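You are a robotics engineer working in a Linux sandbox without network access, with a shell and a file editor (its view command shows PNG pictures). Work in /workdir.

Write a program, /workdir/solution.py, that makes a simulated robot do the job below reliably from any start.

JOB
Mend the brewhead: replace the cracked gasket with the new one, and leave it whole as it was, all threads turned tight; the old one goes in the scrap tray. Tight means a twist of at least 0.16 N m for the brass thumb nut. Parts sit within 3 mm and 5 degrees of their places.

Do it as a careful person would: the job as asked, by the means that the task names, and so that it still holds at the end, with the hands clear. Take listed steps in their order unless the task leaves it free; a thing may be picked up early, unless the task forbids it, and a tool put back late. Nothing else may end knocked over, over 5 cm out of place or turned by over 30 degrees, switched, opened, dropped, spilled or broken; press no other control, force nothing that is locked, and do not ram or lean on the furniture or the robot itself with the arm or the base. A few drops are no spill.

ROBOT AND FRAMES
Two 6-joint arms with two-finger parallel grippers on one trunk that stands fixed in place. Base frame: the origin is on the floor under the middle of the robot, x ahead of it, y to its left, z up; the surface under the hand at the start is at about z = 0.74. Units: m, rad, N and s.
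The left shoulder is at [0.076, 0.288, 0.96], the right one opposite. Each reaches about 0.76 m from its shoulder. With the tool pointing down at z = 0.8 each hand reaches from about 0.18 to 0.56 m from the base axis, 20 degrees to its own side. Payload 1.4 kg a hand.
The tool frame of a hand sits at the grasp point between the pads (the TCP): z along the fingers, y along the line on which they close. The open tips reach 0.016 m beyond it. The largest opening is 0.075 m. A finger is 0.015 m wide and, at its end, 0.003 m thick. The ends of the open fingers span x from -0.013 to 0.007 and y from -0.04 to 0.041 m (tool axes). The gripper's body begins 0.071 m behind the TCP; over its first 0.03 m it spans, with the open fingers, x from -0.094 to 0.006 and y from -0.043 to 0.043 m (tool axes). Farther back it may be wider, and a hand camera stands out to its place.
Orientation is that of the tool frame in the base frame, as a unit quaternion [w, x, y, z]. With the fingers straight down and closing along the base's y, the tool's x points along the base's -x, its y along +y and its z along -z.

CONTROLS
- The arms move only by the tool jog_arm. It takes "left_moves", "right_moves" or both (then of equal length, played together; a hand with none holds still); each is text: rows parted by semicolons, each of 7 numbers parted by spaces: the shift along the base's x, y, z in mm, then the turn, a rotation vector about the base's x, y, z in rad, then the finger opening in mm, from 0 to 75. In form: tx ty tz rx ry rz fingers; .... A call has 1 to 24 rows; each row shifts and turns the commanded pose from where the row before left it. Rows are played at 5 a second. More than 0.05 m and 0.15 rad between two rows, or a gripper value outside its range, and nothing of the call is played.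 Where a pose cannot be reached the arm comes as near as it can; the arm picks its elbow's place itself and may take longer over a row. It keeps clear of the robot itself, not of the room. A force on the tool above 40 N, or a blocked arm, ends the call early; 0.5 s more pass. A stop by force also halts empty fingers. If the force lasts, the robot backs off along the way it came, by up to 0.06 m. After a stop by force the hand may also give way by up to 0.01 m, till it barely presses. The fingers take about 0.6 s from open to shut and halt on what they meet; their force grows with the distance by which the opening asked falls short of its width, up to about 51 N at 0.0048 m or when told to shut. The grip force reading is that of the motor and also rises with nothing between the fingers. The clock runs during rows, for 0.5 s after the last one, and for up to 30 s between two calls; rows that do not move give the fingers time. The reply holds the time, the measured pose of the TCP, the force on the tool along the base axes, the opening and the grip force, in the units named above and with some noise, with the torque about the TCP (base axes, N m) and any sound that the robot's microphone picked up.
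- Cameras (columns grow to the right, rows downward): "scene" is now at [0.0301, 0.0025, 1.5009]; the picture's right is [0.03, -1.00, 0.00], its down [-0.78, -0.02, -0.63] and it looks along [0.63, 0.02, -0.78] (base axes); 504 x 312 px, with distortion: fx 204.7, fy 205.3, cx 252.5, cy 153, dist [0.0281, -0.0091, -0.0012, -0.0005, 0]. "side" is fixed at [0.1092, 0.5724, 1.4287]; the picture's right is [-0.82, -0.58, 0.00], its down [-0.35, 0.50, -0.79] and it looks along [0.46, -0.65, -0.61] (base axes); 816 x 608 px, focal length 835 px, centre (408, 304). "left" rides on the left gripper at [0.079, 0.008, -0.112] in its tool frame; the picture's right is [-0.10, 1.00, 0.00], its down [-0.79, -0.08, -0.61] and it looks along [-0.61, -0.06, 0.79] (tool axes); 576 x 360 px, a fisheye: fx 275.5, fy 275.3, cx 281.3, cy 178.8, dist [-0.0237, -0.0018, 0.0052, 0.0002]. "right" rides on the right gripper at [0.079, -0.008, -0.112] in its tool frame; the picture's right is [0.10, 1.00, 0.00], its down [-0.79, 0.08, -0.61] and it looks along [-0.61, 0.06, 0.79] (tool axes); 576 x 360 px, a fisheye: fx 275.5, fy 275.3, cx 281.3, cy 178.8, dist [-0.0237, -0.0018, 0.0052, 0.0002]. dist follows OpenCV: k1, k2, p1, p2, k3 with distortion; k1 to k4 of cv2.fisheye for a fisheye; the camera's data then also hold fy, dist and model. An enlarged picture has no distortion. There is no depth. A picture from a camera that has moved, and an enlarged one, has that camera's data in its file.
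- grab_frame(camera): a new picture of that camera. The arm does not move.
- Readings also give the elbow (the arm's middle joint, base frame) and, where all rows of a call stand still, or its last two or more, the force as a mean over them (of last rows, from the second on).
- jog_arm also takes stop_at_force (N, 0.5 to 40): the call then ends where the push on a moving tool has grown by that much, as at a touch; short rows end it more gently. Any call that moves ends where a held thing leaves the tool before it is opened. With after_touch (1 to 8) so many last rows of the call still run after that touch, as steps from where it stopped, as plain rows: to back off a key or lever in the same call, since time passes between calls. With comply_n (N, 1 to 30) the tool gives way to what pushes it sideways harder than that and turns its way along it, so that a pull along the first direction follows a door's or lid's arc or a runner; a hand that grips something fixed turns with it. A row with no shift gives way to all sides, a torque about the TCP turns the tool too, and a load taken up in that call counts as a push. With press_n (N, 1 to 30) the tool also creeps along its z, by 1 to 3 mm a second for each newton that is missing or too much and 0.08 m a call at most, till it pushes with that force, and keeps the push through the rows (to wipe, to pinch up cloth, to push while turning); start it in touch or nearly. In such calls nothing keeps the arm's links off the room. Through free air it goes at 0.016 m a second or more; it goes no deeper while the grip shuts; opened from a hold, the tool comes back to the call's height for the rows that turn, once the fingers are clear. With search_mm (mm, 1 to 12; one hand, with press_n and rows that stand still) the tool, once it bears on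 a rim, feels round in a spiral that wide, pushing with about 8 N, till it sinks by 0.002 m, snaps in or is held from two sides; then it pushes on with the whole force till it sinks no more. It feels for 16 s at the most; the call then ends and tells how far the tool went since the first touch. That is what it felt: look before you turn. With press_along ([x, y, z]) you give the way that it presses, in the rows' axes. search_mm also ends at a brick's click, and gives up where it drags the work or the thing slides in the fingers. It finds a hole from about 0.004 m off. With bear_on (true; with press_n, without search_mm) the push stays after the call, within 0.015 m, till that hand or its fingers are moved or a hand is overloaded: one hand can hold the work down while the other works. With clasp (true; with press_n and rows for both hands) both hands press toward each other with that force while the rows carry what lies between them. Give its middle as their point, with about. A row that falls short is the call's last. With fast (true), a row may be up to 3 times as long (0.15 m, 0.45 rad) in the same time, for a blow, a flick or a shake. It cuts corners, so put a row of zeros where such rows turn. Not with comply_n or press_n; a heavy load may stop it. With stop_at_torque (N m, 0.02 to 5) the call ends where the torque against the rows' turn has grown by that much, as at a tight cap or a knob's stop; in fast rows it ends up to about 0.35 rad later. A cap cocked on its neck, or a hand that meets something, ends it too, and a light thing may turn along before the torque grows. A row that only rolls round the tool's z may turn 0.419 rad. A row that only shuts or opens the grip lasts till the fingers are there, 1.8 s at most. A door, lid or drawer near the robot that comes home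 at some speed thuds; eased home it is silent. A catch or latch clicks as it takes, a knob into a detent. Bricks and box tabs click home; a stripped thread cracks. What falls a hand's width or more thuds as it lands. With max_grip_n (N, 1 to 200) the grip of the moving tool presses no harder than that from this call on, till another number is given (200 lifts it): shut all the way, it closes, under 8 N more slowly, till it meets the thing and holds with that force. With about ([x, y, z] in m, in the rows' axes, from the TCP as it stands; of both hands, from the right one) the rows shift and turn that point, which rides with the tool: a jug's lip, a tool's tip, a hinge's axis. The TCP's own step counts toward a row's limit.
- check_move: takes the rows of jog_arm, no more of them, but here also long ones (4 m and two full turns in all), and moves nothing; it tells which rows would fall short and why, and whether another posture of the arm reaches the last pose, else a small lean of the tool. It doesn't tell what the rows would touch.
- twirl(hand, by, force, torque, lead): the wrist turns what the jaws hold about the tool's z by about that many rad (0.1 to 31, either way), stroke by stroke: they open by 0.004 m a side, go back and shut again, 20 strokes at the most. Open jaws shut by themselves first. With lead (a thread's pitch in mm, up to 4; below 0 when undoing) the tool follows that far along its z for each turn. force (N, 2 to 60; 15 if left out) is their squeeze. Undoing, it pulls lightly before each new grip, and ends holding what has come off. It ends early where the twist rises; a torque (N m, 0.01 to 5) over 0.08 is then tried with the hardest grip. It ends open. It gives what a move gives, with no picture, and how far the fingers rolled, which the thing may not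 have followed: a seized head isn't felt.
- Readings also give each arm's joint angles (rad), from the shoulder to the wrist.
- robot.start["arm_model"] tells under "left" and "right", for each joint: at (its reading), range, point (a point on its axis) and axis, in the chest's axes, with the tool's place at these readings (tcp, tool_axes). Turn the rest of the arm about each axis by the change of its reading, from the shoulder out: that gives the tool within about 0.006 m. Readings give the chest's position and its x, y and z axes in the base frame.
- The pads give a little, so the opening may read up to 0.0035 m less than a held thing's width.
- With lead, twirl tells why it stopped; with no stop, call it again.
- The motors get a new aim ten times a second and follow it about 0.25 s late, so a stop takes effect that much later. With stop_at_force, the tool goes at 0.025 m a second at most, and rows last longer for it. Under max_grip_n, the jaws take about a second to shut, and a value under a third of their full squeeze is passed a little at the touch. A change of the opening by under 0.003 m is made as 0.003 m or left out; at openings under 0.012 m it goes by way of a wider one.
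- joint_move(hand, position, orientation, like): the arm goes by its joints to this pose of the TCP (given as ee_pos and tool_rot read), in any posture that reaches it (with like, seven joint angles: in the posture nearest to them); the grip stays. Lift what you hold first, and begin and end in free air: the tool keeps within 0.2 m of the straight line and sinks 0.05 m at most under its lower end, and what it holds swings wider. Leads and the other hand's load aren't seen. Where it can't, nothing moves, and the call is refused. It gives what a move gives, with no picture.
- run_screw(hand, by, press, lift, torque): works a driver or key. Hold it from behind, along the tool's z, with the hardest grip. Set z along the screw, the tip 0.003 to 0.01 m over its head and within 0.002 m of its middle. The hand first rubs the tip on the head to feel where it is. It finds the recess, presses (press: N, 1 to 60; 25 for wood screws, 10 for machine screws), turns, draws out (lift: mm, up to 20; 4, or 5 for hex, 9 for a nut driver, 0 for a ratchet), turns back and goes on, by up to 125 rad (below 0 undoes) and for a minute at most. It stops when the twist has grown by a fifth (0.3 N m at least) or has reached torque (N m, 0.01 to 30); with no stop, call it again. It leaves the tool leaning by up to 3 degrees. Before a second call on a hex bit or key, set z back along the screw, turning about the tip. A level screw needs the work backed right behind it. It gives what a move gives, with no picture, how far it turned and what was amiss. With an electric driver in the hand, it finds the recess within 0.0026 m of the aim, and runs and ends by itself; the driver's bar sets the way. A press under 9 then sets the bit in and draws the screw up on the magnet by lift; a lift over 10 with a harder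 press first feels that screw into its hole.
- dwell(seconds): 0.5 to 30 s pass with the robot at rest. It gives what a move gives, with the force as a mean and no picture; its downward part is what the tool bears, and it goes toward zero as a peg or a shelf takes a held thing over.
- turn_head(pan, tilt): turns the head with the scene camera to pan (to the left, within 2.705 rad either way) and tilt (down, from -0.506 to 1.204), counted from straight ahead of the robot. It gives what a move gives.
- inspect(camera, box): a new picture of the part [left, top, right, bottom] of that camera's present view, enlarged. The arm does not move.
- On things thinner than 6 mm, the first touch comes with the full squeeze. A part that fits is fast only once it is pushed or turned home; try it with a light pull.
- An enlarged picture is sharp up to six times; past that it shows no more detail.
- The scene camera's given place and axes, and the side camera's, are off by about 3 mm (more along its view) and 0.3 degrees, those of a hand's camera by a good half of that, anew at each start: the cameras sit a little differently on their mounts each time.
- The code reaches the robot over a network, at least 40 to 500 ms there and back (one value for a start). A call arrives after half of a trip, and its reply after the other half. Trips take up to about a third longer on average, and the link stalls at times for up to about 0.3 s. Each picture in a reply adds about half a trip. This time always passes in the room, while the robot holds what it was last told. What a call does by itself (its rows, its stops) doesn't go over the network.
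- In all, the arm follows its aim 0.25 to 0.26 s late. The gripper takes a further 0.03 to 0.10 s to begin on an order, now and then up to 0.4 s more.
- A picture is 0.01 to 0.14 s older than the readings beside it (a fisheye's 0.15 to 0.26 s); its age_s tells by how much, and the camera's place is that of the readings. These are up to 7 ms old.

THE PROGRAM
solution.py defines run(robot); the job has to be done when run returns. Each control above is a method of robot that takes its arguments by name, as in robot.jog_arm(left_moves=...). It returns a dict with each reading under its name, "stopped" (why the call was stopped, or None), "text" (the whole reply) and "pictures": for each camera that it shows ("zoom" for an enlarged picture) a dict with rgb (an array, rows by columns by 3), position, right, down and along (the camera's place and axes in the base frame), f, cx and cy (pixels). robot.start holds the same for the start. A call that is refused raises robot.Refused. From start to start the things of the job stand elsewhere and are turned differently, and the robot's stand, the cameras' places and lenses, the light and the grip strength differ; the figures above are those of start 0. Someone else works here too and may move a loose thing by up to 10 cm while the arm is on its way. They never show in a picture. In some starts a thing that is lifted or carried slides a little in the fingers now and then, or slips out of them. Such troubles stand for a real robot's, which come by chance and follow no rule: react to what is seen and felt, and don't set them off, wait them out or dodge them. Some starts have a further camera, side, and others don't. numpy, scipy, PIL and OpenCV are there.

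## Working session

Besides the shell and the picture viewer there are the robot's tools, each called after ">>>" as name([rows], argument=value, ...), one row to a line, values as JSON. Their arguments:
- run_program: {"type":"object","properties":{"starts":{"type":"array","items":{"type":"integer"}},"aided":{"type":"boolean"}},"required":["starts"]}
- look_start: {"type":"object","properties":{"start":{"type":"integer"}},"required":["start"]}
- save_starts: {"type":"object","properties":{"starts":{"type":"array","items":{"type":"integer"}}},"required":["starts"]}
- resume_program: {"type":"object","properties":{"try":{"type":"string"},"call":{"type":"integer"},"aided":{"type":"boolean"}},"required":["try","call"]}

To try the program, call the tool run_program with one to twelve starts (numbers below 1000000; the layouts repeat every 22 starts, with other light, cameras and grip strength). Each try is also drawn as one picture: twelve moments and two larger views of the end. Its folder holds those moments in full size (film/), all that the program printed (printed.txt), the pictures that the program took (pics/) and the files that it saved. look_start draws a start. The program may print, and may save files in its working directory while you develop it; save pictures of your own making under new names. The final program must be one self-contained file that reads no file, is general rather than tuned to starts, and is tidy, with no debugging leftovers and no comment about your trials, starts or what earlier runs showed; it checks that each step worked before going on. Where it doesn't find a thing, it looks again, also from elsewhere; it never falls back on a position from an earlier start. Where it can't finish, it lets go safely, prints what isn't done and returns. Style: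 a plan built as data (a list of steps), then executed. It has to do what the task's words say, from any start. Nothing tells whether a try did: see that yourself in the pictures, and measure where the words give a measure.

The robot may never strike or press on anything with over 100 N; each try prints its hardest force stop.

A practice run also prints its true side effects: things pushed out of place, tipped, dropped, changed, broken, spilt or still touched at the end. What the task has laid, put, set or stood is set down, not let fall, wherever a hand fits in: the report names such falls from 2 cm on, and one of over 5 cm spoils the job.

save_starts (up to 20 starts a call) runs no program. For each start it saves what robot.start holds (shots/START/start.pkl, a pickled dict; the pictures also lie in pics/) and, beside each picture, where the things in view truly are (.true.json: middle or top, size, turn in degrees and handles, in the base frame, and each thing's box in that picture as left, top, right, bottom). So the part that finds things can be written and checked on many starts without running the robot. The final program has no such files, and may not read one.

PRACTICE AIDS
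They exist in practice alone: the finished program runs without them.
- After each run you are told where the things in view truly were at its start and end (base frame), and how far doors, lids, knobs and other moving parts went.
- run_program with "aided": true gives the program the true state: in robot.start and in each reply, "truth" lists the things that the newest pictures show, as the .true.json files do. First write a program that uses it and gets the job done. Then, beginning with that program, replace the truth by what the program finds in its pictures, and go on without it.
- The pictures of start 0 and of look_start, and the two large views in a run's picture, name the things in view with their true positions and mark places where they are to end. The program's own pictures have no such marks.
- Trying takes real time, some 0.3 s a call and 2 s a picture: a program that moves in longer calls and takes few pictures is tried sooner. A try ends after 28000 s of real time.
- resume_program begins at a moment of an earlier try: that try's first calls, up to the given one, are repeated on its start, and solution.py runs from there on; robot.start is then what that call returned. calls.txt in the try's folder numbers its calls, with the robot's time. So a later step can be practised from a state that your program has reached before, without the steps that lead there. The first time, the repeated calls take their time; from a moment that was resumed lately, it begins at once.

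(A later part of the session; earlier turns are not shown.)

```bash
cd /workdir; sed -n 521,1010p solution.py
```

```text
        for guess in guesses:
            middle = apply(guess, shape.corners.mean(0))
            pixel, depth = self.pixels([middle])[0], apply(inv(self.camera), middle)[2]
            if depth < 50:
                continue
            scatter = guess[:3, :3] @ np.diag(np.square(doubt[:3])) @ guess[:3, :3].T
            slopes = (self.pixels(middle + np.eye(3)) - pixel).T
            gain = scatter @ slopes.T @ inv(slopes @ scatter @ slopes.T + np.eye(2))
            for votes, moved in self.likely_shifts(shape, guess, span * self.f / depth):
                starts.append((votes, shift(*(gain @ moved)) @ guess, guess))
        starts = [(0, guesses[0], guesses[0])] + sorted(starts, key=lambda start: -start[0])[:tries]
        matches = [self.refine(shape, pose, guess, doubt) for _, pose, guess in starts]
        for match in matches:
            match.score -= penalty(match.pose)
        return best_of(*matches)


# ---------------------------------------------------------------- arms

OPEN = 75.0
LEAN = 25 * DEG  # the blades stand upright at this lean, and the arm reaches far with it
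LEAST_LEAN, MOST_LEAN = -36 * DEG, 42 * DEG  # beyond these the hand would meet the table
SETTLING = 0.4  # s; a picture is older than the readings, so the hand has to be at rest
STRAIGHT_DOWN = np.diag([-1.0, 1.0, -1.0])


def hand_pose(point, heading, lean=LEAN):
    """The tool with its pads at the point, and its fingers leaning out along the heading."""
    turn = rotation(UP * heading) @ rotation((0, -lean, 0)) @ STRAIGHT_DOWN
    return frame(turn, np.asarray(point) - turn @ PAD)


def heading_of(tool):
    return math.atan2(-tool[0, 1], tool[1, 1])


def between(start, end, share):
    """A pose of the tool on its way; the hand swings round by the front."""
    swing = heading_of(end) - heading_of(start)
    return turned(nudged(start, offset(turned(end, -swing), start) * share), swing * share)


class Arm:
    """One arm. Its poses are true ones: it learns from sightings how its readings err."""

    # Likely sizes of the errors: the joints' zeros, the stand's pose and the camera mount's turn.
    STEADY = np.r_[np.array([1, 1, 1, 5, 3, 3]) * DEG, 15, 10, 8, np.full(6, 0.3 * DEG)]
    WANDERING = np.r_[2.5, 2.5, 1.2, np.full(3, 0.25 * DEG)]
    PLAY = np.r_[0.35, 0.5, 0.35, np.full(3, 0.08 * DEG)]
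    POSTURE_SCALE = np.array([0.6, 0.6, 0.35, 0.8, 0.8, 2.0])

    def __init__(self, robot, side):
        self.robot, self.side = robot, side
        model = robot.start["arm_model"][side]
        chest = frame(np.array(robot.start["chest axes"]).T, np.array(robot.start["chest position"]) * 1000)
        self.stand, shoulder, _, elbow, wrist, knuckle, roll = apply(chest, np.array(model["point"]) * 1000)
        tool = chest @ frame(np.array(model["tool_axes"]).T, np.array(model["tcp"]) * 1000)
        self.knuckle = np.r_[apply(inv(tool), roll)[:2], apply(inv(tool), knuckle)[2]]
        self.shoulder = norm((shoulder - self.stand)[:2]), shoulder[2]
        self.links = norm(elbow - shoulder), norm(wrist - elbow), norm(apply(tool, self.knuckle) - wrist)
        self.lens = robot.start["pictures"][side]
        self.note(robot.start)
        self.mount = self.told_mount = inv(self.reading) @ camera_pose(self.lens)
        self.aim, self.opening = self.reading, OPEN
        self.sightings, self.weights = [], None
        self.load, self.grasp = None, None  # the thing held, and its pose in the tool frame
        self.trail, self.idle_force = np.zeros(6), self.force  # as read while sinking through free air

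    # Kinematics

    def posture(self, pose):
        """Joint angles for a tool pose, and how each of the steady errors moves the tool there."""
        upper, fore, short = self.links
        tip, along = pose[:3, 3], pose[:3, 2]
        knuckle = apply(pose, self.knuckle)
        bearing = self.bearing(knuckle)
        out, across, _ = rotation(UP * bearing).T
        pitch = math.atan2(along @ out, along[2]) % (2 * math.pi)
        link = out * math.sin(pitch) + UP * math.cos(pitch)
        wrist, hinge = knuckle - short * link, np.cross(link, across)
        shoulder = np.r_[self.stand[:2], self.shoulder[1]] + self.shoulder[0] * out
        span = wrist - shoulder
        bend = math.acos(np.clip((span @ span - upper ** 2 - fore ** 2) / (2 * upper * fore), -1, 1))
        lift = math.atan2(span @ out, span[2]) - math.atan2(fore * math.sin(bend), upper + fore * math.cos(bend))
        elbow = shoulder + upper * (out * math.sin(lift) + UP * math.cos(lift))
        roll = math.atan2(pose[:3, 1] @ hinge, -pose[:3, 0] @ hinge)
        angles = np.array([bearing, lift, bend, pitch - lift - bend, math.asin(along @ across), roll])
        axes = np.array([UP, across, across, across, hinge, along])
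        levers = tip - np.array([self.stand, shoulder, elbow, wrist, knuckle, knuckle])
        return angles, np.c_[np.c_[np.cross(axes, levers), axes].T, np.eye(6), np.r_[np.zeros((3, 3)), pose[:3, :3]]]

    def bearing(self, point):
        return math.atan2(point[1] - self.stand[1], point[0] - self.stand[0])

    def slack(self, pose):
        """How far the nearest joint is from its limit, or the elbow from being straight."""
        _, _, bend, pitch, side, roll = self.posture(nudged(pose, -self.error(pose)))[0]
        return min(bend - 0.3, 2.6 - bend, 1.75 - pitch, pitch + 1.25, 1.5 - abs(side), 2.05 - abs(roll))

    def reaches(self, pose):
        """Whether the arm gets to the pose without meeting the robot's trunk."""
        return "short" not in self.robot.check_move(**self.rows([self.aim, self.as_read(pose)]))["text"]

    # The error of the readings

    def kinship(self, one, other):
        """Covariance of the errors in two postures."""
        near = math.exp(-0.5 * norm((one[0] - other[0]) / self.POSTURE_SCALE) ** 2)
        return (one[1] * self.STEADY ** 2) @ other[1].T + near * np.diag(self.WANDERING ** 2)

    def learn(self, pose, spread):
        """Take note that the tool truly stands at this pose."""
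        noise = spread + np.diag(self.PLAY ** 2)
        self.sightings.append((self.posture(self.reading), offset(pose, self.reading), noise))
        if len(self.sightings) > 50:
            angles = np.array([posture[0] for posture, _, _ in self.sightings]) / self.POSTURE_SCALE
            gaps = [norm(angles[i + 1:] - angles[i], axis=1).min() for i in range(len(angles) - 5)]
            del self.sightings[int(np.argmin(gaps))]
        postures, errors, noises = zip(*self.sightings)
        table = np.block([[self.kinship(a, b) + n * (a is b) for b in postures] for a, n in zip(postures, noises)])
        self.weights = np.linalg.solve(table, np.concatenate(errors)).reshape(-1, 6)

    def error(self, reading):
        if not self.sightings:
            return np.zeros(6)
        here = self.posture(reading)
        return sum(self.kinship(here, seen[0]) @ weight for seen, weight in zip(self.sightings, self.weights))

    def as_read(self, pose):
        reading = pose
        for _ in range(3):
            reading = nudged(pose, -self.error(reading))
        return reading

    @property
    def pose(self):
        return nudged(self.reading, self.error(self.reading))

    # Readings and pictures

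    def note(self, reply):
        self.reply, self.stopped = reply, reply.get("stopped")
        w, x, y, z = reply[self.side + "_tool_rot"]
        turn = Rotation.from_quat([x, y, z, w]).as_matrix()
        self.reading = frame(turn, np.array(reply[self.side + "_ee_pos"]) * 1000)
        self.width = reply[self.side + "_width"] * 1000
        self.force, self.twist = reply[self.side + "_force"][2], reply[self.side + "_ft_torque"][2]

    def look(self, points, screens=()):
        """An enlarged picture of these points from the hand's camera."""
        local = apply(inv(self.pose @ self.mount), points)
        time.sleep(SETTLING)
        picture = self.robot.inspect(camera=self.side, box=box_around(self.lens, local))["pictures"]["zoom"]
        self.reading = camera_pose(picture) @ inv(self.told_mount)
        pose = self.pose
        return View(picture, pose @ self.mount, local[:, 2].mean(), [(hand_shape(self.width), pose), *screens])

    def find_own_fingertips(self):
        """Place the camera on the hand by where it sees the tips; these must stand before a bare surface."""
        tips = np.array([(5.0, side * (self.width / 2 + 1.65), 15.2) for side in (1, -1)])
        view = self.look(apply(self.pose, np.r_[tips + 8, tips - 8]))
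        grey, reach = view.image[..., 0], int(6 * view.per_mm)
        crossing, sides = np.zeros((3, 3)), np.zeros(3)
        for tip, (u, v) in zip(tips, view.pixels(apply(self.pose, tips)).astype(int) - reach):
            patch = grey[max(v, 0):v + 2 * reach, max(u, 0):u + 2 * reach]
            dark, bright = np.percentile(patch, 3), np.median(patch[:reach // 3])
            rows, columns = np.nonzero(patch < (dark + bright) / 2)
            if dark > 0.7 * bright or rows.min() == 0:
                return False
            end = rows < rows.min() + view.per_mm
            pixel = np.array([max(u, 0) + columns[end].mean(), max(v, 0) + rows.min() - 0.5])
            ray = self.mount[:3, :3] @ [*((pixel - view.centre) / view.f), 1]
            across = np.eye(3) - np.outer(ray, ray) / (ray @ ray)
            crossing, sides = crossing + across, sides + across @ tip
        place = np.linalg.solve(crossing, sides)
        if norm(place - self.told_mount[:3, 3]) > 7:
            return False
        self.mount = frame(self.mount[:3, :3], place)
        return True

    # Moving

    def rows(self, path):
        rows = [(*offset(after, before), self.opening) for before, after in zip(path, path[1:])]
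        return {self.side + "_moves": "; ".join(" ".join(f"{value:.5f}" for value in row) for row in rows)}

    def send(self, aims, rest=0, pace=25.0, opening=None, **options):
        """Set the fingers, lead the commanded pose through the aims at pace mm a row, and rest for some rows."""
        path = [self.aim]
        if opening is not None:
            self.opening = opening
            path.append(self.aim)
        for aim in aims:
            start = path[-1]
            step = offset(aim, start)
            count = max(1, math.ceil(norm(step[:3]) / pace), math.ceil(norm(step[3:]) / 0.148))
            path += [nudged(start, step * (i + 1) / count) for i in range(count)]
        path += [path[-1]] * rest
        for first in range(0, len(path) - 1, 24):
            piece = path[first:first + 25]
            self.note(self.robot.jog_arm(**self.rows(piece), **options))
            self.aim = self.reading if self.stopped or "out of reach" in self.reply["text"] else piece[-1]
            if self.stopped:
                if "stop_at_torque" in options:
                    return
                raise Mishap(self.stopped)

    def move(self, *poses, **options):
        self.send([self.as_read(pose) for pose in poses], **options)

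    def push(self, step, **options):
        """Shift the commanded pose, or shift and turn it."""
        self.send([nudged(self.aim, np.r_[step, np.zeros(6 - len(step))])], **options)

    def fingers(self, opening, **options):
        self.send([], rest=1, opening=opening, **options)

    def loosen(self):
        self.fingers(min(self.width + 18, OPEN))

    def trim(self, goal, within=0.5, rounds=7):
        """Take out what the soft joints leave of the way to the goal, sideways and in turn."""
        for _ in range(rounds):
            miss = offset(goal, self.pose)
            if norm(miss[:2]) < within and norm(miss[3:]) < 1.2 * within * DEG and abs(miss[2]) < 4:
                return
            self.push(miss * (0.8, 0.9, 0.5 * (abs(miss[2]) > 2), 0.5, 0.5, 0.6))
        if norm(offset(goal, self.pose)[:2]) > 4:
            raise Mishap(f"the {self.side} hand does not get to its place")

    @property
    def lag(self):
        """From the commanded pose to where the tool has got."""
        return offset(self.reading, self.aim)

    @property
    def pressure(self):
        """How far the commanded pose lies beyond what the tool bears on."""
        return self.lag[2] - self.trail[2]

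    def sink(self, goal, pace=5.0):
        """Go straight down to the goal in short steps. False if something bears the tool before."""
        stalls = 0
        for _ in range(40):
            miss, height = offset(goal, self.pose), self.reading[2, 3]
            if miss[2] > -0.5:
                return True
            down = min(0.3 - 0.7 * miss[2], pace)
            self.push(np.r_[0.6 * np.clip(miss[:2], -2, 2), -down])
            followed = (height - self.reading[2, 3]) / down
            if down > 2.5 and 0.8 < followed < 1.5:
                self.trail, self.idle_force = self.lag, self.force
            stalls = stalls + 1 if followed < 0.8 else 0
            if stalls > 1 and self.pressure > (3 if self.force > self.idle_force + 3 else 13):
                break
        return False

    def wiggle(self):
        """Press down lightly, and lead the commanded pose round in a spiral."""
        centre, shares = raised(self.aim, self.pressure - 8), np.linspace(0, 1, 33)
        spiral = (1.5 + 4.5 * shares) * np.exp(8j * math.pi * shares)
        self.send([shift(point.real, point.imag, 0) @ centre for point in (*spiral, 0)])

    def ease(self, pressure=1.0):
        """Take the strain out of the joints, but for a light push downward."""
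        self.send([raised(nudged(self.reading, -self.trail), -pressure)])


# ---------------------------------------------------------------- finding things

TABLE_HEIGHT = 740.0
CELL = 3.0  # size of a cell in the plan view of the table
WORKTOP = np.stack(np.meshgrid(np.arange(200, 720, CELL), np.arange(-480, 480, CELL), indexing="ij"), 2)
GOOD_FIT, SURE_FIT = 0.55, 0.67


def doubt(sideways, height, tilt, turn):
    return np.array([sideways, sideways, height, tilt * DEG, tilt * DEG, turn * DEG])


def widened(cells, margin):
    return cv2.dilate(cells.astype(np.uint8), np.ones((3, 3)), iterations=round(margin / CELL)) > 0


class Bench:
    """What stands where on the table, and the looking that keeps this up to date."""

    def __init__(self, robot):
        self.robot = robot
        self.arms = [Arm(robot, "left"), Arm(robot, "right")]
        self.things = {thing.name: thing for thing in job_things()}
        self.body, self.tray = self.things["brewhead"], self.things["scrap tray"]
        self.table = TABLE_HEIGHT
        self.head_lens = None
        self.misses = []  # poses of the tool in which it has failed to take a part
        self.clutter = np.zeros(WORKTOP.shape[:2], bool)  # where things stand that are no part of the job

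    def seat(self, part):
        return self.body.pose @ shift(*part.seat)

    def others(self, thing):
        for arm in self.arms:
            if arm.load:
                arm.load.pose = arm.pose @ arm.grasp
        return [other for other in self.things.values() if other is not thing and other.pose is not None]

    def screens(self, thing):
        return [(other.shape, other.pose) for other in self.others(thing)]

    def accept(self, thing, match):
        """Take a good fit as the pose in which the thing rests."""
        if match.score > GOOD_FIT:
            upright = tilt_of(match.pose) < 2.5 * DEG
            thing.pose = level(match.pose[:3, 3], yaw_of(match.pose)) if upright else match.pose
        return match.score > GOOD_FIT

    # With the head

    def turn_head(self, pan, tilt):
        self.robot.turn_head(pan=pan, tilt=tilt)
        self.head_lens = self.robot.grab_frame(camera="scene")["pictures"]["scene"]

    def head_view(self, points, screens=()):
        local = apply(inv(camera_pose(self.head_lens)), points)
        picture = self.robot.inspect(camera="scene", box=box_around(self.head_lens, local))["pictures"]["zoom"]
        return View(picture, camera_pose(picture), local[:, 2].mean(), screens)

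    def plan_view(self, screens):
        """The worktop's colours, and where it is not bare; what the screens hide is left out."""
        logs, shown, hands = [], [], [(hand_shape(arm.width), arm.pose) for arm in self.arms]
        for strip in np.array_split(WORKTOP, 2, axis=1):
            points = np.insert(strip.reshape(-1, 2), 2, self.table + 6, axis=1)
            view = self.head_view(points, screens + hands)
            grid = view.pixels(points).reshape(strip.shape).astype(np.float32)
            logs.append(np.log(cv2.remap(cv2.GaussianBlur(view.rgb, (0, 0), 1), grid, None, cv2.INTER_LINEAR) + 10))
            shown.append(view.visible(points).reshape(strip.shape[:2]))
        logs, shown = np.hstack(logs), ~widened(~np.hstack(shown), 6)
        colours = (logs - np.median(logs[shown], axis=0)) * shown[..., None]
        slopes = np.hypot(cv2.Sobel(logs, -1, 1, 0), cv2.Sobel(logs, -1, 0, 1)).max(2) / 8
        return colours, shown & ((slopes > 0.05) | (np.ptp(colours, axis=2) > 0.4))

    def likely_places(self, thing, count):
        """Where the head sees patches that may be the thing, the likeliest first."""
        colours, busy = self.plan_view(self.screens(thing))
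        likeness = np.exp(-2 * norm(colours - thing.colour, axis=2) ** 2) - math.exp(-2 * norm(thing.colour) ** 2)
        likeness = (likeness.clip(0) + 0.2 * self.clutter.any()) * widened(busy, 6) * ~widened(self.clutter, 9)
        size = min(thing.shape.radius, 40) / CELL
        patches = cv2.GaussianBlur(likeness, (0, 0), 0.8 * size) - cv2.GaussianBlur(likeness, (0, 0), 2 * size)
        peaks = (patches == cv2.dilate(patches, np.ones((15, 15)))) & (patches > 0.005)
        return [(x, y, self.table) for x, y in WORKTOP[peaks][np.argsort(-patches[peaks])[:count]]]

    def spot(self, thing):
        """Look closely at the likely places, and take the one where the thing's outline fits."""
        shape, best = thing.shape, Match(None)
        for place in self.likely_places(thing, 8):
            view = self.head_view(prism(circle(shape.radius + 20, 8), 0, shape.height) + place, self.screens(thing))
            guesses = [shape.resting(turn, place) for turn in shape.attitudes(0, [0])]
            best = best_of(best, view.find(shape, guesses, doubt(50, 3, 0.3, 10), 50, tries=6))
            if best.score > SURE_FIT:
                break
        return self.accept(thing, best)

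    # With a hand

    def sight(self, arm):
        """Find the brewhead with the hand's camera, and learn from it where the hand truly is."""
        pose = self.body.pose
        ray = apply(inv(arm.pose @ arm.mount), self.body.middle)
        if abs(ray[0]) > 1.3 * ray[2] or abs(ray[1]) > 0.8 * ray[2]:
            return
        view = arm.look(apply(pose, BODY.corners * (1.1 if arm.sightings else 1.4)), self.screens(self.body))
        match = view.find(BODY, [pose], doubt(3.2, 3.2, 0.6, 0.6), 8)
        if match.score < 0.6 or len(arm.sightings) < 2:
            guesses = [turned(raised(pose, rise), yaw * DEG) for rise in (0, -15, 15) for yaw in (0, -5, 5)]
            rough = view.find(BODY, guesses, doubt(16, 16, 4, 4), 50, tries=15)
            match = view.find(BODY, [rough.pose], doubt(16, 16, 4, 4), 8)
        if match.score > 0.6:
            lever = np.cross(np.eye(3), pose[:3, 3] - arm.pose[:3, 3])
            carry = np.block([[np.eye(3), lever], [np.zeros((3, 3)), np.eye(3)]]) @ np.kron(np.eye(2), pose[:3, :3])
            arm.learn(pose @ inv(match.pose) @ arm.pose, 4 * carry @ match.spread @ carry.T)

    def fit(self, arm, thing, unsure, span):
        """Fit the thing's outline near where it is thought to be."""
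        screens, shape = self.screens(thing), thing.shape
        around = shape.middle + (shape.corners - shape.middle) * (1 + span / shape.radius)
        return arm.look(apply(thing.pose, around), screens).find(shape, [thing.pose], unsure, span)

    def fit_anyhow(self, arm, part, places):
        """Fit the part's outline near one of the places, however it may lie there."""
        shape, screens = part.shape, self.screens(part)

        def misfit(pose):
            """Grows as the part would float, or sink into the table or into another thing."""
            gap, sunk = apply(pose, shape.corners)[:, 2].min() - self.table, 0
            for other, place in screens:
                gap = other.distances(apply(inv(place) @ pose, shape.corners), 20).min(initial=gap)
                gap = shape.distances(apply(inv(pose) @ place, other.corners), 20).min(initial=gap)
                sunk += len(other.distances(apply(inv(place) @ pose, shape.core), 0))
            return 0.06 * max(0.0, abs(gap) - 2) + sunk / len(shape.core)

        around = np.concatenate([prism(circle(shape.radius + 30, 8), 0, 30) + place for place in places])
        turns = shape.attitudes(yaw_of(part.pose), shape.tilts)
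        guesses = [shape.resting(turn, place) for place in places for turn in turns]
        return arm.look(around, screens).find(shape, guesses, doubt(12, 6, 8, 10), 30, tries=40, penalty=misfit)

    def see(self, arm, thing, span=12.0):
        """Measure where a thing rests."""
        return self.accept(thing, self.fit(arm, thing, doubt(span / 2, 2, 1.5, 5), span))

    def check_hold(self, arm):
        """Measure how the part sits in the fingers."""
        part = arm.load
        if arm.width < 3:
            raise Mishap(f"the {part.name} has left the fingers")
        for span in (8, 16):
            match = self.fit(arm, part, doubt(3, 3, 4, 3) * span / 8, span)
            if match.score > GOOD_FIT:
                part.pose, arm.grasp = match.pose, inv(arm.pose) @ match.pose
                return


# ---------------------------------------------------------------- handling things

HOVER = 24.0
SWINGS = np.arange(-80, 81, 10) * DEG  # headings of a hand, from the arm's own bearing
LEANS = LEAN, 10 * DEG, -5 * DEG, MOST_LEAN
TIPPING_LEANS = MOST_LEAN, LEAST_LEAN, 15 * DEG, -5 * DEG


def cheapest(options, count):
    """The best few of these pairs of an effort and a pose, without the impossible ones."""
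    return sorted((option for option in options if option[0] < math.inf), key=lambda option: option[0])[:count]


def alike(one, other):
    step = offset(one, other)
    return norm(step[:3]) < 10 and norm(step[3:]) < 12 * DEG


def upright_holds(part, bearing, lean):
    """Poses of the tool on a part that stands, in the part's frame."""
    grip, headings = part.grip, bearing + SWINGS - yaw_of(part.pose)
    if part.shape is CLAMP:
        headings = headings[abs(np.cos(headings)) < 0.55]
    return [hand_pose(UP * grip.height, heading, lean) @ shift(0, aside, 0)
            for heading in headings for aside in {grip.aside, -grip.aside}]


def tipping_holds(part, bearing, lean):
    """Poses of the tool on a tumbled part, from which the hand can tip it toward its foot."""
    point, axis, swings = apply(part.pose, UP * part.grip.height), part.pose[:3, 2], SWINGS
    point[2] = max(point[2] + part.grip.aside, part.bottom + 11.5)
    along = math.atan2(axis[1], axis[0]) - bearing
    if part.grip.by_faces:
        swings = [along + side * math.pi / 2 for side in (1, -1) if abs(axis[2]) < 0.45]
    elif axis[2] > -0.9:
        sides = (math.pi, 0) if lean < 20 * DEG else (math.pi,)
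        swings = [along + side + askew * DEG for side in sides for askew in (0, -12, 12)]
    return [inv(part.pose) @ hand_pose(point, bearing + swing, lean) for swing in swings]


class Handler(Bench):
    """Takes parts and sets them down."""

    def other_arm(self, arm):
        return self.arms[arm is self.arms[0]]

    def nearer_arm(self, point):
        return min(self.arms, key=lambda arm: norm((point - arm.stand)[:2]))

    # Getting about

    def clear_height(self, arm, tool):
        """How high the tool has to be to pass over what stands near it."""
        points = hand_points(arm.width)
        if arm.load:
            points = np.r_[points, apply(arm.grasp, arm.load.shape.corners)]
        points = apply(tool, points)
        rise = self.table + 18 - points[:, 2].min()
        for other in self.others(arm.load):
            corners = apply(other.pose, other.shape.corners)
            low, high = corners.min(0) - 15, corners.max(0) + 15
            near = ((points > low) & (points < high))[:, :2].all(1)
            rise = (high[2] - points[near, 2]).max(initial=rise)
        return tool[2, 3] + rise

    def travel(self, arm, goal, **options):
        """Go up as far as the way needs, across, and down to the goal."""
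        start = arm.pose
        count = 2 + int(max(norm((goal - start)[:3, 3]) / 22, abs(heading_of(goal) - heading_of(start)) / 0.14))
```

```bash
cd /workdir; sed -n 1011,1330p solution.py
```

```text
        path = [between(start, goal, share) for share in np.linspace(0, 1, count)]
        needs = [self.clear_height(arm, tool) for tool in path]
        heights = [min(max(needs[:i + 2]), max(needs[max(i - 1, 0):])) for i in range(count)]
        path = [raised(tool, max(0, height - tool[2, 3])) for tool, height in zip(path, heights)]
        arm.move(path[0], *path, path[-1], goal, **options)

    def park(self, arm):
        goal = hand_pose((300, math.copysign(380, arm.stand[1]), self.table + 190), 0, 0)
        if norm((goal - arm.pose)[:3, 3]) > 40:
            self.travel(arm, goal)

    # Looking for things

    def head_turns(self):
        """Take the arms out of the way, and turn the head to one view of the table after another."""
        for pan, tilt in ((0, 1.0), (0.35, 0.9), (-0.35, 1.1)):
            for arm in self.arms:
                self.park(arm)
            self.turn_head(pan, tilt)
            yield

    def scan(self, thing):
        """Find a thing that stands on the table, with the head alone."""
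        if not any(self.spot(thing) for _ in self.head_turns()):
            raise Stuck(f"the {thing.name} is nowhere to be seen")

    def haunts(self, part):
        """Groups of places where a lost part may lie, each with the swing of a hand that looks there."""
        last = [(*part.middle[:2], self.table)]
        atop = apply(self.body.pose, [(0, y, z) for y in (-STUD_Y, 0, STUD_Y) for z in (50, 66, 82)])
        beside = apply(self.body.pose, [(x, y, 4) for x in (-55, 0, 55) for y in range(-100, 101, 50)])
        yield (atop if norm((part.middle - self.body.middle)[:2]) < 80 else last), 0
        for _, swing in zip(self.head_turns(), (0, -65 * DEG, 65 * DEG)):
            for place in self.likely_places(part, 3):
                yield [place], swing / 2
            yield atop, swing
            yield beside, swing

    def look_for(self, part, places, swing):
        """Fit the part near one of the places, as the nearer hand sees them from this side."""
        point = np.mean(places, axis=0) + UP * 70
        arm = self.nearer_arm(point)
        self.park(self.other_arm(arm))
        for lean in LEANS:
            outlook = hand_pose(point, arm.bearing(point) + swing, lean)
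            outlook[2, 3] = max(outlook[2, 3], self.clear_height(arm, outlook) + 10)
            if arm.reaches(outlook):
                self.travel(arm, outlook)
                arm.fingers(OPEN)
                self.sight(arm)
                return self.fit_anyhow(arm, part, places)
        return Match(part.pose)

    def search(self, part):
        """Find a part that has fallen or been moved. The fit has to hold from two sides."""
        middle = part.shape.middle
        for places, swing in self.haunts(part):
            match = self.look_for(part, places, swing)
            for side in sorted((swing - 40 * DEG, swing + 40 * DEG), key=abs):
                if match.score > GOOD_FIT:
                    point = apply(match.pose, middle)
                    second = self.look_for(part, [point - middle], side)
                    match = best_of(match, second)
                    if second.score > GOOD_FIT and norm(apply(second.pose, middle) - point) < 6:
                        return self.accept(part, match)
        raise Stuck(f"the {part.name} is nowhere to be seen")

    # Choosing how to hold a part

    def effort(self, arm, tool, part):
        """How awkward a pose of the open hand is; infinite if it is out of reach or in something."""
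        slack = min(arm.slack(tool), arm.slack(raised(tool, 60)))
        points = apply(tool, hand_points(part.grip.opening))
        if slack < 0.1 or points[:, 2].min() < self.table - (12 if arm.load else 4):
            return math.inf
        points = np.concatenate([points + UP * rise for rise in (3, 15, 30, 45)])
        gaps = np.concatenate([other.shape.distances(apply(inv(other.pose), points), 15)
                               for other in self.others(part)])
        if gaps.min(initial=0) < -0.5:
            return math.inf
        swing = wrap(heading_of(tool) - arm.bearing(tool[:3, 3]))
        return np.exp(-gaps / 4).sum() + 0.5 * swing ** 2 + 5 * max(0.0, 0.4 - slack)

    def best_turn(self, arm, part, hold, place, step):
        """The place, turned by so many steps that the part is set down best, and the effort of that."""
        options = [(turned(place, yaw), abs(wrap(yaw))) for yaw in np.arange(0, 2 * math.pi, step)]
        efforts = [self.effort(arm, goal @ hold, part) + math.sqrt(yaw) for goal, yaw in options]
        return options[int(np.argmin(efforts))][0], min(efforts)

    def best_hold(self, arm, part, grip, lean, place=None):
        """The handiest pose of the tool on the part, for taking it to the place; None if there is none."""
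        part.grip = grip
        holds = (tipping_holds if part.tumbled else upright_holds)(part, arm.bearing(part.middle), lean)
        holds = [hold for hold in holds if not any(alike(part.pose @ hold, miss) for miss in self.misses)]
        options = cheapest([(self.effort(arm, part.pose @ hold, part), hold) for hold in holds], 16)
        if options:
            self.park(self.other_arm(arm))
        if place is not None:
            options = [(effort + self.best_turn(arm, part, hold, place, part.shape.period or 10 * DEG)[1], hold)
                       for effort, hold in options]
        return next((hold for _, hold in cheapest(options, 6) if arm.reaches(part.pose @ hold)), None)

    def any_hold(self, arm, part):
        """A hand that gets at the part, this one if it can, and its pose on the part."""
        grips, leans = (part.rescues, TIPPING_LEANS) if part.tumbled else (part.grips, LEANS + (LEAST_LEAN,))
        if len(self.misses) % 2:
            grips = grips[::-1]
        for grip, lean, hand in product(grips, leans, (arm, self.other_arm(arm))):
            hold = self.best_hold(hand, part, grip, lean)
            if hold is not None:
                return hand, hold
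        if self.misses:
            self.misses.clear()
            raise Mishap(f"every hold on the {part.name} has failed once")
        raise Stuck(f"no hand can get at the {part.name}")

    # Taking

    def hover(self, arm, part, hold):
        self.park(self.other_arm(arm))
        self.travel(arm, raised(part.pose @ hold, HOVER), opening=part.grip.opening)
        self.sight(arm)

    def straddle(self, arm, part, hold):
        """Bring the open fingers down round the part, which is looked at on the way."""
        expected = part.pose
        self.hover(arm, part, hold)
        seen = self.see(arm, part, 20)
        if not seen:
            self.search(part)
        if not alike(part.pose, expected):
            raise Mishap(f"the {part.name} was not where it was expected")
        if not seen:
            self.hover(arm, part, hold)
        arm.trim(raised(part.pose @ hold, HOVER), within=1.0)
        arm.sink(part.pose @ hold)
        if (arm.pose - part.pose @ hold)[2, 3] > 2 + 12 * min(tilt_of(part.pose), 0.25):
            self.misses.append(part.pose @ hold)
            raise Mishap(f"the fingers met something above the {part.name}")

    def lift(self, arm, height):
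        """Raise the held part, and let go of it if it does not come along."""
        part, before = arm.load, arm.pose
        with suppress(Mishap):
            arm.push(UP * (height + 10 + max(arm.pressure, 0)), pace=6)
        if arm.stopped or (arm.pose - before)[2, 3] < height / 2:
            self.release(arm)
            raise Mishap(f"the {part.name} has not come up with the hand")
        self.check_hold(arm)

    def pick_up(self, arm, part, hold):
        self.straddle(arm, part, hold)
        arm.fingers(0, max_grip_n=part.grip.squeeze)
        if abs(arm.width - part.grip.width) > 5.5:
            arm.fingers(part.grip.opening)
            self.misses.append(part.pose @ hold)
            raise Mishap(f"the fingers have missed the {part.name}")
        arm.load, arm.grasp = part, inv(arm.pose) @ part.pose
        self.check_hold(arm)
        self.lift(arm, 12 + part.mouth * (part.bottom > self.table + 20))
        self.misses.clear()

    def bring_near(self, arm, part):
        """Shift the part, with whichever hand gets at it, to where this arm can take it well."""
        holder = next((hand for hand in self.arms if hand.load is part), None)
        if holder is None:
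            holder, hold = self.any_hold(arm, part)
            self.pick_up(holder, part, hold)
        self.lay_down(holder, arm)

    def take(self, arm, part, place):
        """Get the part into this hand, and tell in which pose it can go to the place."""
        for _ in range(8):
            if not (part.tumbled or self.misses or any(hand.load for hand in self.arms)):
                hold = self.best_hold(arm, part, part.grips[0], LEAN, place)
                if hold is not None:
                    self.pick_up(arm, part, hold)
            if arm.load is part:
                goal, effort = self.best_turn(arm, part, inv(arm.grasp), place, part.shape.period or 5 * DEG)
                if effort < math.inf:
                    return goal
            self.bring_near(arm, part)
        raise Stuck(f"the {part.name} cannot be held so that it goes to its place")

    # Setting down

    def lower(self, arm, goal, mouth=0.0):
        """Bring the held part over the goal, and down until it bears on something."""
        self.travel(arm, raised(goal, mouth + HOVER) @ inv(arm.grasp))
        self.sight(arm)
        self.check_hold(arm)
        arm.trim(raised(goal, mouth + HOVER) @ inv(arm.grasp), within=1.0 if mouth else 2.0)
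        if mouth:
            arm.sink(raised(goal, mouth + 6) @ inv(arm.grasp))
            self.sight(arm)
            self.check_hold(arm)
            arm.trim(raised(goal, mouth + 5) @ inv(arm.grasp), within=0.4)
        arm.sink(raised(goal, -8) @ inv(arm.grasp), pace=3 if mouth else 5)
        self.check_hold(arm)

    def release(self, arm):
        """Let go of the held part, rise, and see where it has come to rest."""
        part = arm.load
        arm.ease()
        arm.loosen()
        arm.load = None
        arm.push(UP * (HOVER + 8), pace=10)
        self.sight(arm)
        if tilt_of(part.pose) > 8 * DEG or not self.see(arm, part):
            self.search(part)

    def lay_down(self, arm, taker):
        """Set the held part on a bare piece of the table that the taker reaches well, too."""
        part = arm.load
        room = cv2.distanceTransform((~self.clutter).astype(np.uint8), cv2.DIST_L2, 5) * CELL
        for other in self.others(part):
            room = np.minimum(room, norm(WORKTOP - other.middle[:2], axis=2) - other.shape.radius)
        lacks = [part.shape.radius + 42 - room, 345 - WORKTOP[..., 0]]
        for hand in self.arms:
            distance = norm(WORKTOP - hand.stand[:2], axis=2)
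            lacks.append(abs(distance - 390) - 70 if hand in (arm, taker) else 540 - distance)
        between_arms = self.body.middle[1] if arm is taker else (arm.stand[1] + taker.stand[1]) / 2
        cost = norm(WORKTOP - (400, between_arms), axis=2) + 10 * np.maximum(0, lacks).sum(0)
        lean = math.atan2(-arm.grasp[0, 2], -arm.grasp[2, 2])  # with which the part would stand upright
        turn = self.body.pose[:3, :3] @ rotation(arm.grasp[1, :3] * (lean - np.clip(lean, LEAST_LEAN, MOST_LEAN)))
        if part.grip.by_faces:
            turn = rotation(np.cross(part.pose[:3, 2], UP) * 35 * DEG) @ part.pose[:3, :3]
        for _ in range(30):
            spot = WORKTOP[np.unravel_index(cost.argmin(), cost.shape)]
            nearby = norm(WORKTOP - spot, axis=2) < 30
            place = part.shape.resting(turn, (*spot, self.table))
            goal, effort = self.best_turn(arm, part, inv(arm.grasp), place, 15 * DEG)
            if effort < math.inf and arm.reaches(goal @ inv(arm.grasp)):
                break
            cost[nearby] = math.inf
        else:
            raise Stuck(f"there is no room for the {part.name}")
        self.lower(arm, goal)
        if min(part.bottom, apply(arm.pose, hand_points(arm.width))[:, 2].min()) > self.table + 6:
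            self.clutter |= nearby
            raise Mishap(f"something lies where the {part.name} was to go")
        if part.shape is SCREEN and part.tumbled:  # it stands on its rim, and is rolled on over it
            arm.push(-24 * part.pose[:3, 2] - 12 * UP, pace=3, opening=0, max_grip_n=6)
        self.release(arm)

    # After a mishap

    def recover(self):
        """Take the hands out of whatever they are in, and find what they have lost."""
        for arm in self.arms:
            lost = None
            if arm.load:
                arm.fingers(0)
                if arm.width < 3:
                    lost, arm.load = arm.load, None
                    lost.pose = arm.pose @ arm.grasp
            elif arm.opening == 0:
                arm.loosen()
            rise = self.clear_height(arm, arm.pose) - arm.pose[2, 3]
            if rise > 0:
                arm.push(UP * (rise + 8), pace=8)
            if lost:
                self.search(lost)

    def let_go(self):
        """Set down what is still held, if need be right where it is, and take the hands away."""
        regardless = suppress(Stuck, Mishap, self.robot.Refused)
        with regardless:
            self.recover()
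        for arm in self.arms:
            with regardless:
                if arm.load:
                    self.lay_down(arm, arm)
            with regardless:
                if arm.load:
                    arm.sink(raised(arm.pose, self.table - arm.pose[2, 3]))
                    self.release(arm)
        for arm in self.arms:
            with regardless:
                self.park(arm)


# ---------------------------------------------------------------- the job

PITCH = 1.25  # of the studs' thread
THREAD = 7.5  # how far above its seat a nut leaves the thread
PULL = 18.0  # how far the commanded pose rises to try whether a nut is free
BACKLASH = 9.0  # how far the commanded pose may turn back before the tool follows
TIGHT = 0.34  # N m; about twice what the job asks for, since the reading is rough
UNDO, DO_UP = 1, -1


class Job(Handler):
    """The steps of the plan. Each can be begun again after a mishap."""

    idle_twist = 0.1  # N m, as read while a nut runs freely down its thread

    @property
    def worker(self):
        return self.nearer_arm(self.body.middle)

    def height(self, part):
        """How far above its seat the part is."""
        return (part.pose - self.seat(part))[2, 3]

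    def lines_up(self, part, up_to, within=4.5):
        """Whether the part stands straight over its seat, and no more than so far above it."""
        aside = norm((part.pose - self.seat(part))[:2, 3])
        return aside < within and tilt_of(part.pose) < 4.5 * DEG and -within < self.height(part) < up_to

    def seen_in_line(self, part, up_to):
        """Look whether the part lines up. Where it seems a little off, gauge the arm anew and look again."""
        for within in (2, 3, 4.5):
            if self.see(self.worker, part, 6) and self.lines_up(part, up_to, within):
                return True
            self.sight(self.worker)
        return False

    def find_brewhead(self, *parts):
        self.scan(self.body)
```

```bash
cd /workdir; sed -n '1331,$p' solution.py
```

```text
        self.table = self.body.pose[2, 3]
        for part in parts:
            part.pose = self.seat(part)

    def find_spare(self, part):
        """Find the part; whatever else stands on the table then is no part of the job."""
        if not any(self.spot(part) for _ in self.head_turns()):
            part.pose = self.body.pose  # it may lie behind the brewhead, where only a hand's camera sees it
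            self.search(part)
            next(self.head_turns())
        self.clutter = self.plan_view(self.screens(None))[1]

    def gauge_arms(self):
        """Show each hand's camera its own fingertips, and the brewhead from several sides."""
        for arm in (self.other_arm(self.worker), self.worker):
            self.park(self.other_arm(arm))
            arm.find_own_fingertips()
            middle = self.body.pose[:3, 3]
            bearing = arm.bearing(middle)
            short = max(50.0, norm((middle - arm.stand)[:2]) - 480)
            for swing, height in ((0, 150), (-35, 135), (35, 135)):
                point = apply(level(middle, bearing), (-short, -swing, height))
                self.travel(arm, hand_pose(point, bearing + swing * DEG))
                self.sight(arm)
            if len(arm.sightings) < 2:
                raise Mishap(f"the {arm.side} hand's camera does not find the brewhead")

    # Thumb nuts

    def stance(self, nut, heading):
        """The tool's pose with the fingers round a nut on its stud."""
        return hand_pose(apply(self.seat(nut), UP * (self.height(nut) + NUT_RIM.height)), heading)

    def sweep(self, nut, way):
        """The headings between which the hand turns a nut this way."""
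        arm, top = self.worker, apply(self.seat(nut), UP * NUT.height)
        bearing, half = arm.bearing(top), 58 * DEG
        while half > 15 * DEG and min(arm.slack(hand_pose(top, bearing + side * half)) for side in (1, -1)) < 0.2:
            half -= 4 * DEG
        return bearing - way * half, bearing + way * half

    def helix(self, nut, end, step=0.146):
        """Poses that lead the hand, with the push that it has now, along the thread to a heading."""
        arm, stud = self.worker, self.seat(nut)
        start, angle = inv(stud) @ raised(arm.pose, -arm.lag[2]), end - heading_of(arm.pose)
        turns = np.linspace(0, angle, math.ceil(abs(angle) / step) + 1)[1:]
        return [stud @ level(UP * turn * PITCH / (2 * math.pi), turn) @ start for turn in turns]

    def reach_nut(self, nut, way):
        """Put the open fingers round the nut, ready for a stroke."""
        nut.grip, heading = NUT_RIM, self.sweep(nut, way)[0] - yaw_of(nut.pose)
        self.straddle(self.worker, nut, hand_pose(UP * NUT_RIM.height, heading))
        self.sight(self.worker)

    def strokes(self, nut, way, count):
        """Yield the heading at which each stroke ends. After each, go back and look at the nut."""
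        arm, (start, end) = self.worker, self.sweep(nut, way)
        for _ in range(count):
            yield end
            if abs(arm.width - NUT_RIM.width) > 5:
                raise Mishap(f"the fingers have lost the {nut.name}")
            headings = np.linspace(end, start, math.ceil(abs(end - start) / 0.146) + 1)[1:]
            path = [raised(self.stance(nut, heading), BACKLASH - arm.trail[2]) for heading in headings]
            arm.move(*path, shift(*-arm.trail[:3]) @ self.stance(nut, start), opening=NUT_RIM.opening)
            if not self.seen_in_line(nut, THREAD + 3):
                raise Mishap(f"the {nut.name} is not on its stud")
            arm.sink(raised(self.stance(nut, start), 3))
            arm.trail = (arm.trail + arm.lag) / 2

    def leave_nut(self, nut):
        arm = self.worker
        arm.fingers(NUT_RIM.opening)
        arm.push(UP * (HOVER + 8), pace=10)
        self.sight(arm)
        if not self.seen_in_line(nut, 2):
            raise Mishap(f"the {nut.name} is not down on the clamp plate")

    def unscrew(self, nut):
        arm = self.worker
        if arm.load is nut or not self.lines_up(nut, THREAD + 3):
            return
        start, end = self.sweep(nut, UNDO)
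        for heading in (end, (start + end) / 2):
            self.travel(arm, raised(self.stance(nut, heading), HOVER))
            self.sight(arm)
        self.reach_nut(nut, UNDO)
        for count, end in enumerate(self.strokes(nut, UNDO, 60)):
            arm.move(*self.helix(nut, end), opening=0, max_grip_n=NUT_RIM.squeeze)
            if self.height(nut) > THREAD - 1.5 or count > 20:
                before = arm.pose
                arm.push(UP * PULL, rest=1)
                if (arm.pose - before)[2, 3] > 4.5:
                    arm.load, arm.grasp = nut, inv(before) @ nut.pose
                    return self.lift(arm, 8)
        raise Stuck(f"the {nut.name} does not come off")

    def take_off(self, nut):
        self.unscrew(nut)
        self.lay_aside(nut)

    def screw_on(self, nut):
        """Start the nut on its thread, and run it down until it meets the clamp plate."""
        arm = self.worker
        if arm.load is nut or not self.lines_up(nut, THREAD + 1.5):
            place = raised(self.seat(nut), THREAD)
            self.take(arm, nut, place)
            yaw = self.sweep(nut, DO_UP)[0] - heading_of(place @ inv(arm.grasp))
            self.insert(arm, turned(place, yaw), nut.mouth - THREAD)
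            arm.load = None
        else:
            self.reach_nut(nut, DO_UP)
        for count, end in enumerate(self.strokes(nut, DO_UP, 60)):
            if count > 12 and self.height(nut) > THREAD - 1.5:
                break
            arm.move(*self.helix(nut, end), opening=0, max_grip_n=20 if count > 3 else 10, stop_at_torque=0.15)
            if arm.stopped or arm.twist > self.idle_twist + 0.15:
                return self.leave_nut(nut)
            self.idle_twist += 0.2 * (arm.twist - self.idle_twist)
        self.unscrew(nut)
        raise Mishap(f"the {nut.name} does not run down its thread")

    def tighten(self, nut):
        arm = self.worker
        self.reach_nut(nut, DO_UP)
        for end in self.strokes(nut, DO_UP, 8):
            arm.fingers(0, max_grip_n=200)
            for pose in self.helix(nut, end, 2.5 * DEG):
                arm.move(pose)
                if arm.twist > self.idle_twist + TIGHT:
                    return self.leave_nut(nut)
        raise Stuck(f"the {nut.name} does not get tight")

    # The other parts

    def lay_aside(self, part):
        self.bring_near(self.worker, part)

    def scrap(self, part):
        arm, tray = self.nearer_arm(self.tray.middle), self.tray
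        self.take(arm, part, raised(tray.pose, 4))
        self.travel(arm, hand_pose(tray.middle + UP * 50, arm.bearing(tray.middle)))
        self.sight(arm)
        if not self.see(arm, tray, 25):
            self.scan(tray)
            raise Mishap("the scrap tray was not where it was expected")
        self.lower(arm, self.take(arm, part, raised(tray.pose, 4)))
        self.release(arm)
        if norm(part.middle - tray.middle) > 25:
            raise Mishap(f"the {part.name} does not lie in the scrap tray")

    def insert(self, arm, goal, mouth):
        """Lower the held part onto what it fits on; where it catches, wiggle it or aim anew."""
        part = arm.load
        self.lower(arm, goal, mouth)
        for attempt in range(8):
            if (part.pose - goal)[2, 3] < (3.3 if attempt else 1.8) and tilt_of(part.pose) < 4 * DEG:
                return
            if attempt % 2:
                arm.ease(-BACKLASH - 6)
                self.sight(arm)
                self.check_hold(arm)
                arm.trim(raised(goal, (part.pose - goal)[2, 3]) @ inv(arm.grasp), within=0.4)
            else:
                arm.wiggle()
            arm.sink(raised(goal, -8) @ inv(arm.grasp), pace=3)
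            self.check_hold(arm)
        self.lift(arm, mouth + 12)
        self.lay_down(arm, arm)
        raise Mishap(f"the {part.name} does not go into its place")

    def fit_part(self, part):
        arm = self.worker
        self.insert(arm, self.take(arm, part, self.seat(part)), part.mouth)
        self.release(arm)
        if not (self.lines_up(part, 2) or self.seen_in_line(part, 2.5)):
            raise Mishap(f"the {part.name} does not sit in its place")

    def stand_back(self):
        for arm in self.arms:
            self.park(arm)


PLAN = [
    ("find the brewhead", Job.find_brewhead,
     "cracked gasket", "shower screen", "clamp plate", "first thumb nut", "second thumb nut"),
    ("find the scrap tray", Job.scan, "scrap tray"),
    ("gauge the arms on the brewhead", Job.gauge_arms),
    ("find the new gasket", Job.find_spare, "new gasket"),
    ("take off the first thumb nut", Job.take_off, "first thumb nut"),
    ("take off the second thumb nut", Job.take_off, "second thumb nut"),
    ("take off the clamp plate", Job.lay_aside, "clamp plate"),
    ("take off the shower screen", Job.lay_aside, "shower screen"),
    ("put the cracked gasket in the scrap tray", Job.scrap, "cracked gasket"),
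    ("fit the new gasket", Job.fit_part, "new gasket"),
    ("put the shower screen back", Job.fit_part, "shower screen"),
    ("put the clamp plate back", Job.fit_part, "clamp plate"),
    ("screw on the first thumb nut", Job.screw_on, "first thumb nut"),
    ("screw on the second thumb nut", Job.screw_on, "second thumb nut"),
    ("tighten the first thumb nut", Job.tighten, "first thumb nut"),
    ("tighten the second thumb nut", Job.tighten, "second thumb nut"),
    ("take the hands clear", Job.stand_back),
]


def carry_out(job, step, tries=8):
    """Do a step of the plan; after a mishap, get clear and begin it again."""
    words, action, *names = step
    for attempt in range(tries):
        try:
            if attempt:
                job.recover()
            return action(job, *(job.things[name] for name in names))
        except Mishap as mishap:
            print(f"Trying to {words}: {mishap}.")
    raise Stuck(f"{tries} tries have failed")


def run(robot):
    job = Job(robot)
    for done, step in enumerate(PLAN):
        try:
            carry_out(job, step)
        except (Stuck, robot.Refused) as reason:
            job.let_go()
            print(f"Stopped: {reason}. Not done: " + "; ".join(words for words, *_ in PLAN[done:]) + ".")
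            return
    print("The brewhead is mended, and the cracked gasket lies in the scrap tray.")
```

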